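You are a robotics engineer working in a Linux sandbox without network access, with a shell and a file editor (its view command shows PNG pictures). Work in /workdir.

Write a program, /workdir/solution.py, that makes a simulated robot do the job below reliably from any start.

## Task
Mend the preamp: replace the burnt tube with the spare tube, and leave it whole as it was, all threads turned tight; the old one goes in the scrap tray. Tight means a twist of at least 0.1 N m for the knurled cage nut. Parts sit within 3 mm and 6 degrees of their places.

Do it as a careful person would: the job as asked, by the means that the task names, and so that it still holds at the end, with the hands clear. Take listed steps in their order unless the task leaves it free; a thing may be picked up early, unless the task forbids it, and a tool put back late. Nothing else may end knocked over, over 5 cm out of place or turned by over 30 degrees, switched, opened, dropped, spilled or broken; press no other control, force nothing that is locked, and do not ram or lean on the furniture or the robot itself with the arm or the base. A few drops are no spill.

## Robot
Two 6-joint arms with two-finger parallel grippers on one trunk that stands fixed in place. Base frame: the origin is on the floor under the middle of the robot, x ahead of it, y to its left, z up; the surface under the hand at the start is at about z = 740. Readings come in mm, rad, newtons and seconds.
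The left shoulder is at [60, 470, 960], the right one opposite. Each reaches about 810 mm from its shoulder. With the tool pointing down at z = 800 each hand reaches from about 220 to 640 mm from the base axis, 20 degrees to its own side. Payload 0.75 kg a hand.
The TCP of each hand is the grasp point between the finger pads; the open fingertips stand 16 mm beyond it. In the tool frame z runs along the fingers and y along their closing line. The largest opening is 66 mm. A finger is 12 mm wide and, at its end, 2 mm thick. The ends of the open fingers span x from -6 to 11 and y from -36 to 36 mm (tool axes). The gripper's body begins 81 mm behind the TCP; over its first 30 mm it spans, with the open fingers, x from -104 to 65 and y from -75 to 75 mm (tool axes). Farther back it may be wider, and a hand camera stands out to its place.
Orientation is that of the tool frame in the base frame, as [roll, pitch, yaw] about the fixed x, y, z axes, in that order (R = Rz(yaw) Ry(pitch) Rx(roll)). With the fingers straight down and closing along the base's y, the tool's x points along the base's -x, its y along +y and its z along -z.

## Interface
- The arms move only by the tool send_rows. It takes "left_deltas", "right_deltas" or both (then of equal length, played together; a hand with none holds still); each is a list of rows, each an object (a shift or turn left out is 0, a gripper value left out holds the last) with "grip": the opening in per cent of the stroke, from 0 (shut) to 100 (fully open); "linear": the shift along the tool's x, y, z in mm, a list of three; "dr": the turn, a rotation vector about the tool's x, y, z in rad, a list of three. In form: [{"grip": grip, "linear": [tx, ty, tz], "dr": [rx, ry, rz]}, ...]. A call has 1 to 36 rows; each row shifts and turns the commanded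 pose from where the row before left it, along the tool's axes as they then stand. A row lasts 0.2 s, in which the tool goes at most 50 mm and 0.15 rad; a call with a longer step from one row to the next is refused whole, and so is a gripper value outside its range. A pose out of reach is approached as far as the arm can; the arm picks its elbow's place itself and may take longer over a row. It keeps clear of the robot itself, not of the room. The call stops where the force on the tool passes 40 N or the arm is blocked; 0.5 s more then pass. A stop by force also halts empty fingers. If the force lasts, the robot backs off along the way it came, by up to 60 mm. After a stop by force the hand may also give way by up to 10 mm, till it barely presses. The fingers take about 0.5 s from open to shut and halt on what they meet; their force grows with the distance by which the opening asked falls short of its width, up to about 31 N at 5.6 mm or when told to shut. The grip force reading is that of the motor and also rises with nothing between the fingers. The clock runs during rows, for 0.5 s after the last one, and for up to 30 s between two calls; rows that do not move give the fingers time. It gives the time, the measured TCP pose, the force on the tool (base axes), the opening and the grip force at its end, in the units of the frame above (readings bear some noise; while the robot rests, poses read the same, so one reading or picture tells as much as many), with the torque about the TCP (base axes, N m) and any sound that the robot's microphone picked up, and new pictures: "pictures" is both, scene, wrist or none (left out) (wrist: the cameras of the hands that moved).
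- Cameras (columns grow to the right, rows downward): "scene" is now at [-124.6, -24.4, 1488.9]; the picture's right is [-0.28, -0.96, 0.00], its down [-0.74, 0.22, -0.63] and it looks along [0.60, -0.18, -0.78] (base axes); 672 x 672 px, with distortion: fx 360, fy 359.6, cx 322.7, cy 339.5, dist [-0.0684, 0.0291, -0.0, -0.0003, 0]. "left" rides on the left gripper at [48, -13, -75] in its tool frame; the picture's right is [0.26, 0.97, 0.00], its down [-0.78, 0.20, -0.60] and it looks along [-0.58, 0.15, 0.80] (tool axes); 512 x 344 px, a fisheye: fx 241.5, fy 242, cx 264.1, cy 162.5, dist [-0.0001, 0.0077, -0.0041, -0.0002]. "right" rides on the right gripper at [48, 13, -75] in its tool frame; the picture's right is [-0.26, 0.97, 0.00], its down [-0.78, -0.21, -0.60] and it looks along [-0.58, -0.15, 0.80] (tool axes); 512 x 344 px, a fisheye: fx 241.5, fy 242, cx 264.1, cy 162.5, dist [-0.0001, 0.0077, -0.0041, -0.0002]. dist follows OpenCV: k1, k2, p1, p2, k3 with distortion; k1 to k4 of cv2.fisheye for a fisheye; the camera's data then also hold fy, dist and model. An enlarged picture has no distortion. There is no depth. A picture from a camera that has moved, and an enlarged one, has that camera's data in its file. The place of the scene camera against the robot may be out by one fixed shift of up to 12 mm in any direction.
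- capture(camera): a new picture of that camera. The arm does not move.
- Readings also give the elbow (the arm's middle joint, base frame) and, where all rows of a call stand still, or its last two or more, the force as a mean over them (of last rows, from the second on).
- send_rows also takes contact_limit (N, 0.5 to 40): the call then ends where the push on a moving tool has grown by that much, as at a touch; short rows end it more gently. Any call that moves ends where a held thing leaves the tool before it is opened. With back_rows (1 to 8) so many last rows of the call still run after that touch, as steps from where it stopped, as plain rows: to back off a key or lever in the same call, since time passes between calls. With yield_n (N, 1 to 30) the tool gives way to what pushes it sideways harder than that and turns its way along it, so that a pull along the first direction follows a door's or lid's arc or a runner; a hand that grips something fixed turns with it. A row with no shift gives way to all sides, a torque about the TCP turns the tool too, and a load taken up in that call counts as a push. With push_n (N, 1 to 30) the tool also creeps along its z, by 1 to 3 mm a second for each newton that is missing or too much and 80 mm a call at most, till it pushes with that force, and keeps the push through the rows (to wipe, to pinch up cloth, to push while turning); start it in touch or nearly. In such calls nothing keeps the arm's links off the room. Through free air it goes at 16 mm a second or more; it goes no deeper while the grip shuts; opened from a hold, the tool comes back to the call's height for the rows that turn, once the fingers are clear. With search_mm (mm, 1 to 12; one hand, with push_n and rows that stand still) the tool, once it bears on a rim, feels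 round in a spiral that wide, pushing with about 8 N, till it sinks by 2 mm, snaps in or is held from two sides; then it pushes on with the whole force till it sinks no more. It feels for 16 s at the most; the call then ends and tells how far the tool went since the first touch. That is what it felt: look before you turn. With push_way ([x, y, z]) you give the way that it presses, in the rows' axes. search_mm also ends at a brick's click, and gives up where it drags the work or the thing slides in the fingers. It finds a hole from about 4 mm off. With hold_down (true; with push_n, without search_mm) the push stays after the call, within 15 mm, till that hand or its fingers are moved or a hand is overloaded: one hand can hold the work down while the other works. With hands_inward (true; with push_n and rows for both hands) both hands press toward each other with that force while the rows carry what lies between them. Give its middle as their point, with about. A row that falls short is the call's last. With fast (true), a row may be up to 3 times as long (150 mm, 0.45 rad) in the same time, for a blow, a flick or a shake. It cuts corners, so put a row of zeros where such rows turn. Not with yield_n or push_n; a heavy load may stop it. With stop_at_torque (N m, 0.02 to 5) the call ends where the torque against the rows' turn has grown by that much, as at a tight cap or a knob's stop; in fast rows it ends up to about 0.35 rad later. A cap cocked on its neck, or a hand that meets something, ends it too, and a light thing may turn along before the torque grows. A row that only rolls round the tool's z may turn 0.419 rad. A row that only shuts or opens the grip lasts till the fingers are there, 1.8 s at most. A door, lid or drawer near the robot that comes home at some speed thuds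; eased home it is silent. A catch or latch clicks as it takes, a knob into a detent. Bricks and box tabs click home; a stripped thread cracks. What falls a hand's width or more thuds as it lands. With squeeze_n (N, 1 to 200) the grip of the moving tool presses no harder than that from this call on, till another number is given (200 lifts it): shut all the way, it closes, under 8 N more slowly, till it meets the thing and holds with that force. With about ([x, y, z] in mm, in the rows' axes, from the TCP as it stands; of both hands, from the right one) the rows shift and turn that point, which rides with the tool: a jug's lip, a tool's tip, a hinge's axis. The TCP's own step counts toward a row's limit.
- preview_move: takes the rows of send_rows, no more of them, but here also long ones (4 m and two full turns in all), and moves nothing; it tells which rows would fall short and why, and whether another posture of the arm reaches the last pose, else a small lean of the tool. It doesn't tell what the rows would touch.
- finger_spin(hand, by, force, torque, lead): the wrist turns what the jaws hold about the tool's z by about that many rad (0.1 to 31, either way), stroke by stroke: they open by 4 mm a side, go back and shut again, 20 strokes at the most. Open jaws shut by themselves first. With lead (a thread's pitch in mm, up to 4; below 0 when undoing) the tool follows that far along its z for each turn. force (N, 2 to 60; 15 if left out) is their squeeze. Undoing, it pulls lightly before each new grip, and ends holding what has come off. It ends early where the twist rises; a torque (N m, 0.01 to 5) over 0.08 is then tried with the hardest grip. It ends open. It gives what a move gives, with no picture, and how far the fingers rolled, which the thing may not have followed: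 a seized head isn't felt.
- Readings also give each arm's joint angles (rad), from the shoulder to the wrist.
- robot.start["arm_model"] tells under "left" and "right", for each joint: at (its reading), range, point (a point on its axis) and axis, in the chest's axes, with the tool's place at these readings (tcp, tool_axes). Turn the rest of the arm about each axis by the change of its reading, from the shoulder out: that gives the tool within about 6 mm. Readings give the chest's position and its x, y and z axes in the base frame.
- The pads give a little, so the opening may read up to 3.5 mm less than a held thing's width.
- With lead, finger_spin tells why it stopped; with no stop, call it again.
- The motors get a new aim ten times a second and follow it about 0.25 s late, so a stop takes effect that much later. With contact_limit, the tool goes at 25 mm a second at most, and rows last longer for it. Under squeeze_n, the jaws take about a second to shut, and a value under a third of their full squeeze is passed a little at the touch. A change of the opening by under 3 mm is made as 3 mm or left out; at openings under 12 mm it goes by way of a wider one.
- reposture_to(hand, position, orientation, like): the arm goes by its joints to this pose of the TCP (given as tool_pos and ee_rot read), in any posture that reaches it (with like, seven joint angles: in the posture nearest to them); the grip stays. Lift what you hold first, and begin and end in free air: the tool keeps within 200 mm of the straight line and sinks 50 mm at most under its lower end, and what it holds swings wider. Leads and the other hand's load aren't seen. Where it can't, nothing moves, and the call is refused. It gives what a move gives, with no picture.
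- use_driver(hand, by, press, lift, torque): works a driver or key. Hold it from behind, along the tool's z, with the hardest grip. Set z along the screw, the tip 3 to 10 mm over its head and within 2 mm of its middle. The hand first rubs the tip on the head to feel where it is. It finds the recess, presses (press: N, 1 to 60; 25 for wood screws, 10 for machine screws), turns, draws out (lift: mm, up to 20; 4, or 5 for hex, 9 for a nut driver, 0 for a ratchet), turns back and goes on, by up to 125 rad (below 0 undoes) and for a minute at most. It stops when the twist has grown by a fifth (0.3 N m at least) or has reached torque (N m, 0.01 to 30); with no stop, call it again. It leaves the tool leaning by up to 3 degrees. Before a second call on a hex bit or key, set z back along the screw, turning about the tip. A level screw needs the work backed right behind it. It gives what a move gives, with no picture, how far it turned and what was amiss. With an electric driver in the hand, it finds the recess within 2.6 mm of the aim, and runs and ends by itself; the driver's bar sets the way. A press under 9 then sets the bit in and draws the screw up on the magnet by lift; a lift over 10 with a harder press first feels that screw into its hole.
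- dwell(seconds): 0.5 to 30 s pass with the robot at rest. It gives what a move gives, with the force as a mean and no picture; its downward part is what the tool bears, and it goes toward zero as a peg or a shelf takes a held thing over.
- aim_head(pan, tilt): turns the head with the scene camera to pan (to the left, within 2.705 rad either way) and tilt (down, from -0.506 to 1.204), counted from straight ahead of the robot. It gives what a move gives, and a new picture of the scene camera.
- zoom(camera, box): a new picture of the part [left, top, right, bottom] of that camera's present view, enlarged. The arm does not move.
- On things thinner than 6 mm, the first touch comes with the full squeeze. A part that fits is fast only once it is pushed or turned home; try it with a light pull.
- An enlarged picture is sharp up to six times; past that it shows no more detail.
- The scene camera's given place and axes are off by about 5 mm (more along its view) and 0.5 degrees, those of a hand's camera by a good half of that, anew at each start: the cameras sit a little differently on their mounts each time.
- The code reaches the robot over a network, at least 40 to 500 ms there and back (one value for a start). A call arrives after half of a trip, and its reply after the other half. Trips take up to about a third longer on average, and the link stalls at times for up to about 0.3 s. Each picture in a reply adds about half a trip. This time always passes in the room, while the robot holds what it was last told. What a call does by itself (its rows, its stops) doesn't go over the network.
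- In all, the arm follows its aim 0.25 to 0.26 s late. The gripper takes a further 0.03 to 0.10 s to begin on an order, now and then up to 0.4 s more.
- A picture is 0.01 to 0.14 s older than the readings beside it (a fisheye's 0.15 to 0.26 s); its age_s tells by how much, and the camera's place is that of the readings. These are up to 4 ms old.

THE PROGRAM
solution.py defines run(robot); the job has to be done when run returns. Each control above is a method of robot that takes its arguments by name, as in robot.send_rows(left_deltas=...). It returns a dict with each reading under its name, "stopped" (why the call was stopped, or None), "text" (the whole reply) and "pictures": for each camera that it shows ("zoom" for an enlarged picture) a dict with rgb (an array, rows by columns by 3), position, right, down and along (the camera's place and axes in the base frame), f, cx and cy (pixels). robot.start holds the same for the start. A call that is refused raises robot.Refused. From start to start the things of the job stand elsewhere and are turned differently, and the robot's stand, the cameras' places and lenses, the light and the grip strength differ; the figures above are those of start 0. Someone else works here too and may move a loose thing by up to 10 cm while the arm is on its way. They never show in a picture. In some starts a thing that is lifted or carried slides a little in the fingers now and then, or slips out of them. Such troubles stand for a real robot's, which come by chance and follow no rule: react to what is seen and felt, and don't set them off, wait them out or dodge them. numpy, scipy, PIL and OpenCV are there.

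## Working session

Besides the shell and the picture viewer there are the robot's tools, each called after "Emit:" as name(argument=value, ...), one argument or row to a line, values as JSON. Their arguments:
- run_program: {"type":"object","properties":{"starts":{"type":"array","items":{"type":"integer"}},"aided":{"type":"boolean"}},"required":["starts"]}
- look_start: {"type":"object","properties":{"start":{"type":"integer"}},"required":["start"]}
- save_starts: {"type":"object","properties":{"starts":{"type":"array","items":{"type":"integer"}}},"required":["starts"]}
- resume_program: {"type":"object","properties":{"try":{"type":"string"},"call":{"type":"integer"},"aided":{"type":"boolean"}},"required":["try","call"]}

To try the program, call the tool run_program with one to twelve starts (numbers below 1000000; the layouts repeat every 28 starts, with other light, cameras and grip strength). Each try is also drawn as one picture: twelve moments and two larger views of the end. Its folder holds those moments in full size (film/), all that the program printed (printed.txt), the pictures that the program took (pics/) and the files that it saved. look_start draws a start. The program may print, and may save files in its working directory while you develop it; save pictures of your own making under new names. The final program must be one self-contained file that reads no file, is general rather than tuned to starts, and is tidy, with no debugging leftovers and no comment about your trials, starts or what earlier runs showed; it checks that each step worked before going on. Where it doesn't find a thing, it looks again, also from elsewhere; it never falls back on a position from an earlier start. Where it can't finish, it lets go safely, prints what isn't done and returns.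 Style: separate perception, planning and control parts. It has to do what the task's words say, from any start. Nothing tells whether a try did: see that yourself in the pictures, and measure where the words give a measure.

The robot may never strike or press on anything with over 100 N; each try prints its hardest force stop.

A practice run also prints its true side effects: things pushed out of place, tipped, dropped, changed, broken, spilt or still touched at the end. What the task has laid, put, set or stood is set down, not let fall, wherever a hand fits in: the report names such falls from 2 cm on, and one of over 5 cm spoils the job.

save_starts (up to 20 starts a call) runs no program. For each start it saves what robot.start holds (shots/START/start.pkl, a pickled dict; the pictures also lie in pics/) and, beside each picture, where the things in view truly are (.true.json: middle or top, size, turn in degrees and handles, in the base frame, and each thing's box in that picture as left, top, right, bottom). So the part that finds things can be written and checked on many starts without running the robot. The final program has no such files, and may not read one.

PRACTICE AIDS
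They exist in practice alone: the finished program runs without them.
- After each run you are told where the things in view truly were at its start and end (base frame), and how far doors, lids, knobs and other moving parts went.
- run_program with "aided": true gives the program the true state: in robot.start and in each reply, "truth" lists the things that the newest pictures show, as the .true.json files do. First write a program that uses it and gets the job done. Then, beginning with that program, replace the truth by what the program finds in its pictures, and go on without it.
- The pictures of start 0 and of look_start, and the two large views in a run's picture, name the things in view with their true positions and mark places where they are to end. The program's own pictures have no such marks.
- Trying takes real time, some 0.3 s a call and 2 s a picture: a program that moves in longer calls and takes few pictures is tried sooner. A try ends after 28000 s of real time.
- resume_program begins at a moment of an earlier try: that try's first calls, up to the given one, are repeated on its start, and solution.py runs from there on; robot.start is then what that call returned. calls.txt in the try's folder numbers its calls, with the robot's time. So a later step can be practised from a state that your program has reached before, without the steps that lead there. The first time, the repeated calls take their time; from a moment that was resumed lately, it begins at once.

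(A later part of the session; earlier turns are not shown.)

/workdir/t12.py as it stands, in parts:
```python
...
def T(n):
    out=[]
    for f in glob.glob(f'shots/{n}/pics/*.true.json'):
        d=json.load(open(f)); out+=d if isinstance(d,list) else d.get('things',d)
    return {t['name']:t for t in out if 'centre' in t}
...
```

View /workdir/runs/030_start0/pics/000_scene.png

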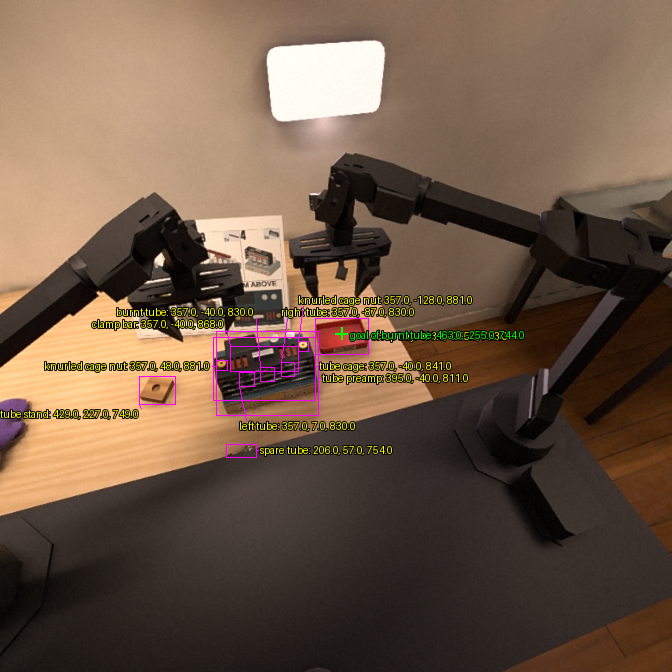

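View /workdir/runs/029_start2/film.png

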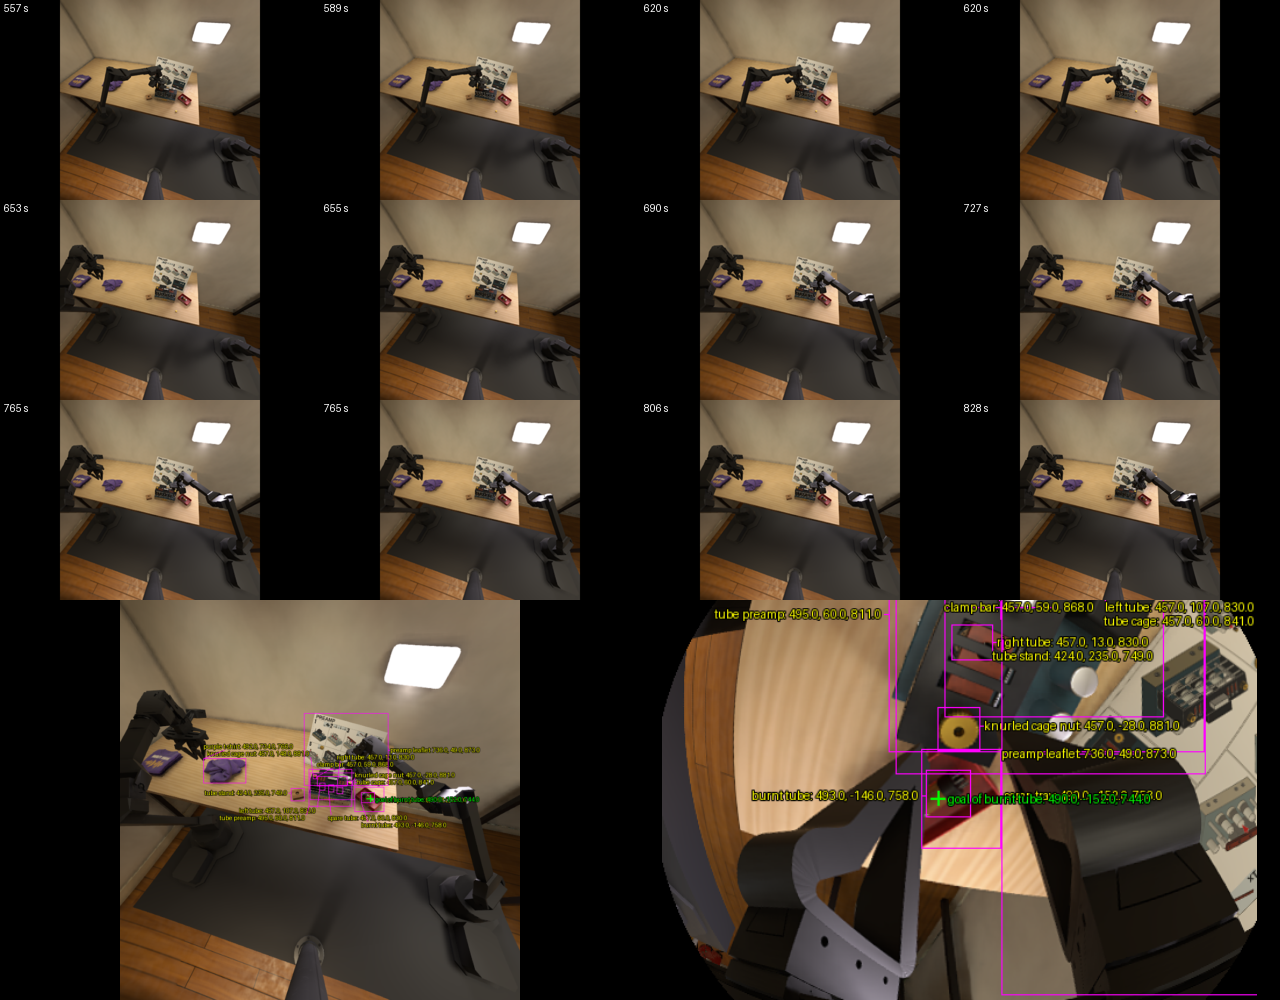

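```bash
cd /workdir && python t12.py; python - <<'E'
import json,glob
from t12 import T
for n in range(14):
    t=T(n); print(n, *[(k[:5],t[k]['centre'][:2],t[k]['yaw']) for k in ('burnt tube','spare tube','scrap tray','tube stand')])
E
```

```text
0 [357. -40.]
  cage  l 1.7: [357. -34. 890.] lean 30 az 90 camup e1.3 r0.4 -> [386. 463. 839.] lean 30 az -0 camup e1.8 r0.0 -90.0
  bar   l 1.1: [357. -35. 879.] lean 20 az 90 camup e1.1 r0.2 -> [320. 249. 756.] lean 20 az -90 camup e1.9 r-0.3
  burnt r 1.2: [359. -46. 851.] lean 30 az -75 camup e1.6 r0.6 -> [ 466. -272.  774.] lean 48 az -81 camdn e1.7 r1.0
  spare r 6.5: [211.  38. 759.] lean 29 az -45 camup e1.4 r0.7 -> [350. -40. 850.] lean 70 az -180 camdn e1.7 r-1.5 2.6
1 [407.  60.]
  cage  l 1.7: [407.  65. 891.] lean 20 az 90 camup e1.4 r0.3 -> [617. 577. 840.] lean 20 az -120 camup e1.2 r-0.3 150.0
  bar   l 0.5: [407.  65. 879.] lean 20 az 90 camup e1.4 r0.3 -> [290. 130. 756.] lean 20 az -90 camup e1.6 r-0.2
  burnt r 1.4: [405.  54. 851.] lean 30 az -105 camup e1.1 r0.3 -> [ 459. -191.  774.] lean 48 az -77 camdn e1.6 r1.1
  spare l 4.8: [333. 385. 757.] lean 43 az 122 camup e2.6 r1.9 -> [402.  60. 852.] lean 50 az -180 camdn e1.6 r-1.2 2.3
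2 [457.  60.]
  cage  l 2.4: [457.  66. 890.] lean 30 az 90 camup e1.3 r0.5 -> [320. 677. 839.] lean 30 az 90 camup e1.9 r0.3 0.0
  bar   l 0.8: [457.  65. 879.] lean 20 az 90 camup e1.2 r0.3 -> [320. 101. 756.] lean 20 az -90 camup e1.3 r-0.2
  burnt r 3.1: [455.  54. 851.] lean 30 az -105 camup e0.9 r0.3 -> [ 485. -170.  774.] lean 48 az -108 camdn e1.8 r1.6
  spare l 1.1: [448. 388. 757.] lean 43 az 71 camup e1.7 r0.7 -> [452.  60. 852.] lean 50 az -180 camdn e1.5 r-1.2 1.9
3 [457.  60.]
  cage  l 1.5: [457.  66. 890.] lean 30 az 90 camup e1.3 r0.5 -> [446. 492. 839.] lean 30 az -0 camup e1.4 r-0.0 -90.0
  bar   l 0.8: [457.  65. 879.] lean 20 az 90 camup e1.2 r0.3 -> [414. 311. 756.] lean 20 az -30 camup e1.6 r-0.0
  burnt r 2.6: [455.  54. 851.] lean 30 az -105 camup e0.9 r0.3 -> [ 413. -191.  774.] lean 48 az 128 camdn e1.5 r-0.8
  spare l 3.0: [345.  52. 761.] lean 13 az -99 camup e1.1 r-0.1 -> [450.  60. 842.] lean 80 az -180 camdn e1.6 r-1.8 2.0
4 [407.  60.]
  cage  l 1.4: [407.  65. 891.] lean 20 az 90 camup e1.4 r0.3 -> [415. 552. 840.] lean 20 az -0 camup e1.7 r-0.1 -90.0
  bar   l 1.0: [407.  65. 879.] lean 20 az 90 camup e1.4 r0.3 -> [384. 376. 756.] lean 20 az 30 camup e1.9 r0.3
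  burnt r 1.3: [405.  54. 851.] lean 30 az -105 camup e1.1 r0.3 -> [ 390. -194.  774.] lean 48 az -68 camdn e1.8 r1.1
  spare NONE 2.1
5 [407.  60.]
  cage  l 1.2: [407.  65. 891.] lean 20 az 90 camup e1.4 r0.3 -> [415. 492. 840.] lean 20 az -0 camup e1.8 r-0.0 -90.0
  bar   l 1.2: [407.  65. 879.] lean 20 az 90 camup e1.4 r0.3 -> [415. 344. 756.] lean 20 az -0 camup e1.7 r0.1
  burnt r 1.4: [405.  54. 851.] lean 30 az -105 camup e1.1 r0.3 -> [ 416. -184.  774.] lean 48 az -71 camdn e1.7 r1.1
  spare l 6.2: [289. 198. 761.] lean 13 az 133 camdn e2.2 r-0.0 -> [399.  60. 844.] lean 80 az -180 camup e1.7 r-1.7 2.3
6 [457. -40.]
  cage  l 3.9: [457. -33. 889.] lean 40 az 90 camup e1.0 r0.7 -> [416. 489. 838.] lean 40 az -30 camup e1.5 r-0.3 -120.0
  bar   r 1.7: [457. -45. 879.] lean 20 az -90 camup e1.1 r0.3 -> [ 560. -316.  756.] lean 20 az -90 camup e1.3 r0.4
  burnt r 1.1: [457. -46. 851.] lean 30 az -90 camup e1.3 r0.5 -> [ 432. -255.  774.] lean 48 az -85 camdn e1.9 r1.2
  spare r 2.6: [293. -62. 762.] lean 23 az -163 camdn e1.8 r-0.6 -> [449. -40. 838.] lean 70 az -180 camup e1.5 r-1.6 1.9
7 [407.  10.]
  cage  l 1.6: [407.  16. 890.] lean 30 az 90 camup e1.4 r0.5 -> [416. 492. 839.] lean 30 az -0 camup e1.6 r-0.0 -90.0
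  bar   l 0.9: [407.  15. 879.] lean 20 az 90 camup e1.2 r0.3 -> [443. 309. 756.] lean 20 az -60 camup e1.5 r-0.2
  burnt r 1.3: [407.   4. 851.] lean 30 az -90 camup e1.3 r0.5 -> [ 416. -237.  774.] lean 48 az -78 camdn e1.9 r1.1
  spare l 4.4: [328. 115. 758.] lean 34 az 93 camup e2.1 r1.4 -> [401.  10. 851.] lean 60 az -180 camdn e1.4 r-1.3 2.3
8 [457. 110.]
  cage  l 1.5: [457. 115. 891.] lean 20 az 90 camup e1.4 r0.3 -> [475. 611. 840.] lean 20 az -0 camup e1.3 r-0.1 -90.0
  bar   l 0.7: [457. 114. 879.] lean 10 az 90 camup e1.2 r0.1 -> [320.  80. 756.] lean 10 az 90 camup e1.7 r0.2
  burnt r 6.2: [455. 107. 853.] lean 40 az -120 camdn e0.8 r0.1 -> [ 583. -166.  772.] lean 38 az -104 camup e1.2 r0.8
  spare l 2.2: [372. 319. 761.] lean 23 az -74 camdn e1.9 r-0.3 -> [449. 110. 845.] lean 70 az -180 camup e1.8 r-1.8 2.3
9 [457. 110.]
  cage  l 1.2: [457. 115. 891.] lean 20 az 90 camup e1.4 r0.3 -> [475. 552. 840.] lean 20 az -0 camup e1.4 r-0.1 -90.0
  bar   l 0.8: [457. 115. 879.] lean 20 az 90 camup e1.4 r0.3 -> [444. 371. 756.] lean 20 az -30 camup e1.6 r-0.1
  burnt l 5.9: [459. 116. 851.] lean 30 az 75 camup e1.4 r0.6 -> [403. -95. 781.] lean 38 az 81 camdn e0.9 r0.7
  spare l 1.5: [336.  82. 761.] lean 42 az -144 camdn e1.4 r-0.8 -> [449. 110. 848.] lean 50 az -180 camup e1.7 r-1.3 2.4
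10 [407.  60.]
  cage  l 1.5: [407.  65. 891.] lean 20 az 90 camup e1.4 r0.3 -> [415. 582. 840.] lean 20 az -0 camup e1.7 r-0.1 -90.0
  bar   l 0.9: [407.  64. 879.] lean 10 az 90 camup e1.3 r0.1 -> [290.  72. 756.] lean 10 az -90 camup e1.4 r-0.1
  burnt r 1.5: [405.  54. 851.] lean 30 az -105 camup e1.1 r0.3 -> [ 346. -143.  774.] lean 48 az 166 camdn e1.9 r-1.2
  spare l 1.7: [431. 251. 761.] lean 42 az 23 camdn e1.2 r0.5 -> [399.  60. 848.] lean 50 az -180 camup e1.7 r-1.2 2.3
11 [357.  10.]
  cage  l 1.3: [357.  15. 891.] lean 20 az 90 camup e1.4 r0.3 -> [385. 463. 840.] lean 20 az -0 camup e1.9 r0.0 -90.0
  bar   l 0.9: [357.  15. 879.] lean 20 az 90 camup e1.4 r0.3 -> [385. 314. 756.] lean 20 az -0 camup e1.8 r0.1
  burnt r 1.2: [359.   4. 851.] lean 30 az -75 camup e1.4 r0.6 -> [ 436. -250.  774.] lean 48 az -77 camdn e1.8 r1.1
  spare NONE 3.1
12 [457. 160.]
  cage  l 1.2: [457. 165. 891.] lean 20 az 90 camup e1.5 r0.4 -> [475. 611. 840.] lean 20 az -0 camup e1.3 r-0.1 -90.0
  bar   l 0.8: [457. 164. 879.] lean 10 az 90 camup e1.4 r0.2 -> [320.  50. 756.] lean 10 az 90 camup e1.6 r0.1
  burnt l 3.0: [449. 160. 848.] lean 50 az -180 camup e1.9 r-1.4 -> [453. -54. 775.] lean 28 az 118 camdn e0.9 r0.1
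  spare l 5.8: [306. 299. 761.] lean 9 az -125 camup e2.3 r-0.3 -> [449. 160. 840.] lean 90 az -180 camdn e2.0 r-2.1 2.3
13 [457. 110.]
  cage  l 1.6: [457. 115. 891.] lean 20 az 90 camup e1.4 r0.3 -> [445. 582. 840.] lean 20 az -0 camup e1.5 r-0.1 -90.0
  bar   l 1.7: [457. 115. 879.] lean 20 az 90 camup e1.4 r0.3 -> [587. 488. 756.] lean 20 az -120 camup e1.4 r-0.4
  burnt l 3.0: [449. 110. 848.] lean 50 az -180 camup e1.7 r-1.3 -> [ 410. -125.  768.] lean 38 az 118 camdn e0.9 r0.1
  spare l 1.5: [436. 348. 758.] lean 33 az 39 camup e1.6 r0.4 -> [451. 110. 851.] lean 60 az -180 camdn e1.8 r-1.6 2.1
0 ('burnt', [357.0, -40.0], -90.0) ('spare', [206.0, 57.0], 8.0) ('scrap', [463.0, -255.0], -96.0) ('tube ', [429.0, 227.0], -117.0)
1 ('burnt', [407.0, 60.0], -90.0) ('spare', [347.0, 368.0], -138.0) ('scrap', [455.0, -174.0], -77.0) ('tube ', [418.0, 239.0], -53.0)
2 ('burnt', [457.0, 60.0], -90.0) ('spare', [441.0, 367.0], 161.0) ('scrap', [490.0, -153.0], -123.0) ('tube ', [424.0, 235.0], -60.0)
3 ('burnt', [457.0, 60.0], -90.0) ('spare', [347.0, 63.0], -9.0) ('scrap', [424.0, -205.0], -52.0) ('tube ', [298.0, 246.0], -87.0)
4 ('burnt', [407.0, 60.0], -90.0) ('spare', [543.0, 279.0], 82.0) ('scrap', [383.0, -178.0], -68.0) ('tube ', [309.0, 214.0], -88.0)
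5 ('burnt', [407.0, 60.0], -90.0) ('spare', [298.0, 188.0], -137.0) ('scrap', [410.0, -167.0], -86.0) ('tube ', [421.0, 244.0], -77.0)
6 ('burnt', [457.0, -40.0], -90.0) ('spare', [301.0, -60.0], -73.0) ('scrap', [430.0, -237.0], -85.0) ('tube ', [430.0, 232.0], -105.0)
7 ('burnt', [407.0, 10.0], -90.0) ('spare', [325.0, 94.0], 169.0) ('scrap', [412.0, -220.0], -93.0) ('tube ', [348.0, 245.0], -67.0)
8 ('burnt', [457.0, 110.0], -90.0) ('spare', [368.0, 334.0], 16.0) ('scrap', [588.0, -146.0], -74.0) ('tube ', [488.0, 321.0], -52.0)
9 ('burnt', [457.0, 110.0], -90.0) ('spare', [351.0, 93.0], -54.0) ('scrap', [401.0, -108.0], -129.0) ('tube ', [330.0, 312.0], -103.0)
10 ('burnt', [407.0, 60.0], -90.0) ('spare', [414.0, 244.0], 113.0) ('scrap', [363.0, -147.0], -179.0) ('tube ', [418.0, 342.0], -71.0)
11 ('burnt', [357.0, 10.0], -90.0) ('spare', [252.0, 81.0], 55.0) ('scrap', [432.0, -233.0], -92.0) ('tube ', [412.0, 209.0], -89.0)
12 ('burnt', [457.0, 160.0], -90.0) ('spare', [316.0, 297.0], -110.0) ('scrap', [460.0, -67.0], -92.0) ('tube ', [424.0, 347.0], -111.0)
13 ('burnt', [457.0, 110.0], -90.0) ('spare', [420.0, 335.0], 129.0) ('scrap', [418.0, -140.0], -62.0) ('tube ', [302.0, 199.0], -91.0)
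```

```bash
cd /workdir && grep -v "^   fit" runs/024_start2/printed.txt | cut -c1-220 | tail -32; echo; grep -v "^   fit" runs/025_start2/printed.txt | grep -E "SEAT|height|press|settle|heard|stopped" -A0 | cut -c1-200; python - <<'E'
import collections
for r in ('023','025','029'):
    d=collections.defaultdict(lambda:[0,0]); L=[l.split() for l in open(f'runs/{r}_start2/timing.txt')]
    for l in L: d[l[1]][0]+=1; d[l[1]][1]+=float(l[2])
    print(r,dict(d),'total',float(L[-1][4])-float(L[0][4]),'sim',float(L[-1][3])-float(L[1][3]))
E
nproc
```

```text
  #198 t348 search cage True [cage: est-true [ 2.8 -0.2  0.2] tilt 0.0/0 yaw 60.8/-29.0 true [626.0, 512.0, 790.0]]
  #198 t348 plan l 1.2: [445. 394. 761.] lean 43 az 77 camdn e1.7 r0.8 -> [448.  69. 848.] lean 50 az 180 camup e1.5 r-1.2
  #200 t356 go left [445. 394. 816.] miss [-0.6 -2.2 -0.8] [-0.3  0.1 -0. ] q [-0.09  0.6   1.75  0.71  1.24 -2.36]
  #202 t357 locate True [spare tube: est-true [-9.1 -3.4 -0.4] tilt 92.5/93 yaw 76.3/161.0 true [441.0, 367.0, 754.0]]
  #203 t359 glide True miss [1.3 0.5 1.2] [-0.3 -0.3 -0. ] F [3.4 1.8 4.6]
  #205 t360 locate True [spare tube: est-true [-9.1 -3.5 -0.4] tilt 92.5/93 yaw 76.5/161.0 true [441.0, 367.0, 754.0]]
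  #206 t362 glide True miss [-1.8 -0.1 -0.1] [-0.2  0.4 -0.2] F [-10.6  -0.8   6.4]
  #207 t363 settle [-0.5  0.7 -0.3] [ 0.1 -0.   0.3]
  #209 t366 glide True miss [1.1 0.3 1.3] [-0. -0. -0.] F [12.6  0.4 -8.2]
  #211 t367 measure_hold True open 24.6 [spare tube: est-true [-9.3 -3.1 -0.5] tilt 92.2/92 yaw 76.5/162.0 true [440.0, 367.0, 798.0]]
CHECKPOINT spare call 211 t 367.2
  #213 t377 go left [448.  69. 892.] miss [2.2 0.7 0.5] [ 0.1 -0.6  0.2] q [ 1.05  0.59  1.52 -1.1   0.86 -1.47]
  #215 t378 measure_hold True open 24.6 [spare tube: est-true [ 2.7 -2.2  5.9] tilt 2.4/0 yaw 179.5/155.0 true [452.0, 62.0, 870.0]]
  #217 t380 glide True miss [ 1.   0.4 -0.5] [ 0.2 -0.3  0. ] F [ 1.8 -1.9  5. ]
  #219 t381 measure_hold True open 24.6 [spare tube: est-true [ 1.  -2.2  4.7] tilt 0.1/3 yaw 179.8/156.0 true [455.0, 62.0, 843.0]]
  #222 t383 settle [-0.2  0.1 -0.1] [-0.1  0.1  0.3]
  #223 t385 glide True miss [ 0.1  1.5 -4.6] [-0.1  0.4  0.4] F [-6.4  9.4 11.2]
  #224 t386 press [-0. -0. -3.] -> 0.3 open 24.6 F [-2.5  2.1 12.5]
      height [ 0.22 -1.78  4.27  0.   -0.01 -0.01]
   #225 send_rows: None ['heard: snap']
  #225 t388 press [-0. -0. -8.] -> 0.7 open 24.6 F [-5.9  9.1 21.3]
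      height [ 1.54 -1.69  3.61  0.   -0.01 -0.01]
  #226 t389 press [ -0.  -0. -13.] -> 0.6 open 24.9 F [-0.3 -4.8 30.3]
      height [ 1.7  -1.9   3.04 -0.   -0.01 -0.02]
  #227 t390 press [ -0.  -0. -18.] -> 4.8 open 25.8 F [-0.6  2.1 34.1]
      height [ 1.44 -1.99 -1.77 -0.   -0.   -0.02]
  #230 t393 measure_hold True open 25.2 [spare tube: est-true [ 1.3 -1.9 -1. ] tilt 0.6/0 yaw 178.6/155.0 true [457.0, 60.0, 830.0]]
      SEAT [ 0.99 -1.71 -1.76 -0.01  0.01 -0.02]
  #233 t396 glide True miss [-1.2  0.6  3.3] [ 0.1  0.1 -0.1] F [ 0.   0.5 -9.1]
  #235 t397 measure_seat [ 1.  -0.4 -0.1] [-0.3 -0.7  0. ] [spare tube: est-true [0.2 0.1 0.5] tilt 0.0/0 yaw 179.6/155.0 true [457.0, 60.0, 830.0]]
      SEAT after [ 0.96 -0.4  -0.08 -0.01 -0.01  0.  ]
CHECKPOINT plugged call 235 t 396.9

  #250 t419 settle [-0.6  0.6 -1. ] [-0.5 -0.3  0.2]
--
  #266 t439 settle [-0.3 -0.   0.6] [-0.   0.1  0.2]
--
  #268 t443 press [-0. -0. -2.] -> 0.1 open 23.0 F [11.6 -7.9 12.9]
      height [-0.08 -1.33  1.39  0.    0.    0.  ]
  #269 t444 press [-0. -0. -4.] -> -0.0 open 23.0 F [ 7.5 -7.2 15. ]
      height [-0.25 -1.24  1.43  0.    0.    0.  ]
--
      SEAT [-0.59 -0.83  2.05 -0.   -0.    0.  ]
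--
      SEAT after [-0.36 -0.68  1.01  0.    0.    0.  ]
--
  #293 t473 settle [-0.8 -0.8  0.5] [-0.3  0.1 -0. ]
--
  #303 t486 settle [-0.6  0.5  4. ] [ 0.   0.1 -0.3]
--
  #312 t496 settle [-0.  -0.2  0.5] [ 0.2  0.1 -0.1]
--
  #314 t499 press [-0. -0. -4.] -> 1.0 open 13.7 F [-1.6 -0.1  8.4]
      height [-0.66 -0.63  0.63 -0.   -0.   -0.  ]
  #315 t500 press [-0. -0. -6.] -> -0.0 open 13.7 F [-2.   1.1 12.3]
      height [-0.69 -0.61  0.66 -0.01  0.   -0.  ]
--
      SEAT [-0.64 -0.34  0.29 -0.    0.   -0.  ]
--
      SEAT after [-0.67 -0.09  0.22  0.01  0.01 -0.  ]
023 {'send_rows': [85, 138.42000000000002], 'capture': [15, 11.8], 'zoom': [8, 6.949999999999999]} total 165.42000007629395 sim 192.2
025 {'send_rows': [46, 50.46000000000001], 'dwell': [16, 9.860000000000001], 'capture': [22, 14.8], 'zoom': [4, 3.55]} total 83.4300000667572 sim -404.9
029 {'send_rows': [111, 187.20999999999998], 'dwell': [13, 10.66], 'capture': [10, 8.629999999999999], 'zoom': [11, 8.329999999999998]} total 217.42000007629395 sim -622.1
2
```

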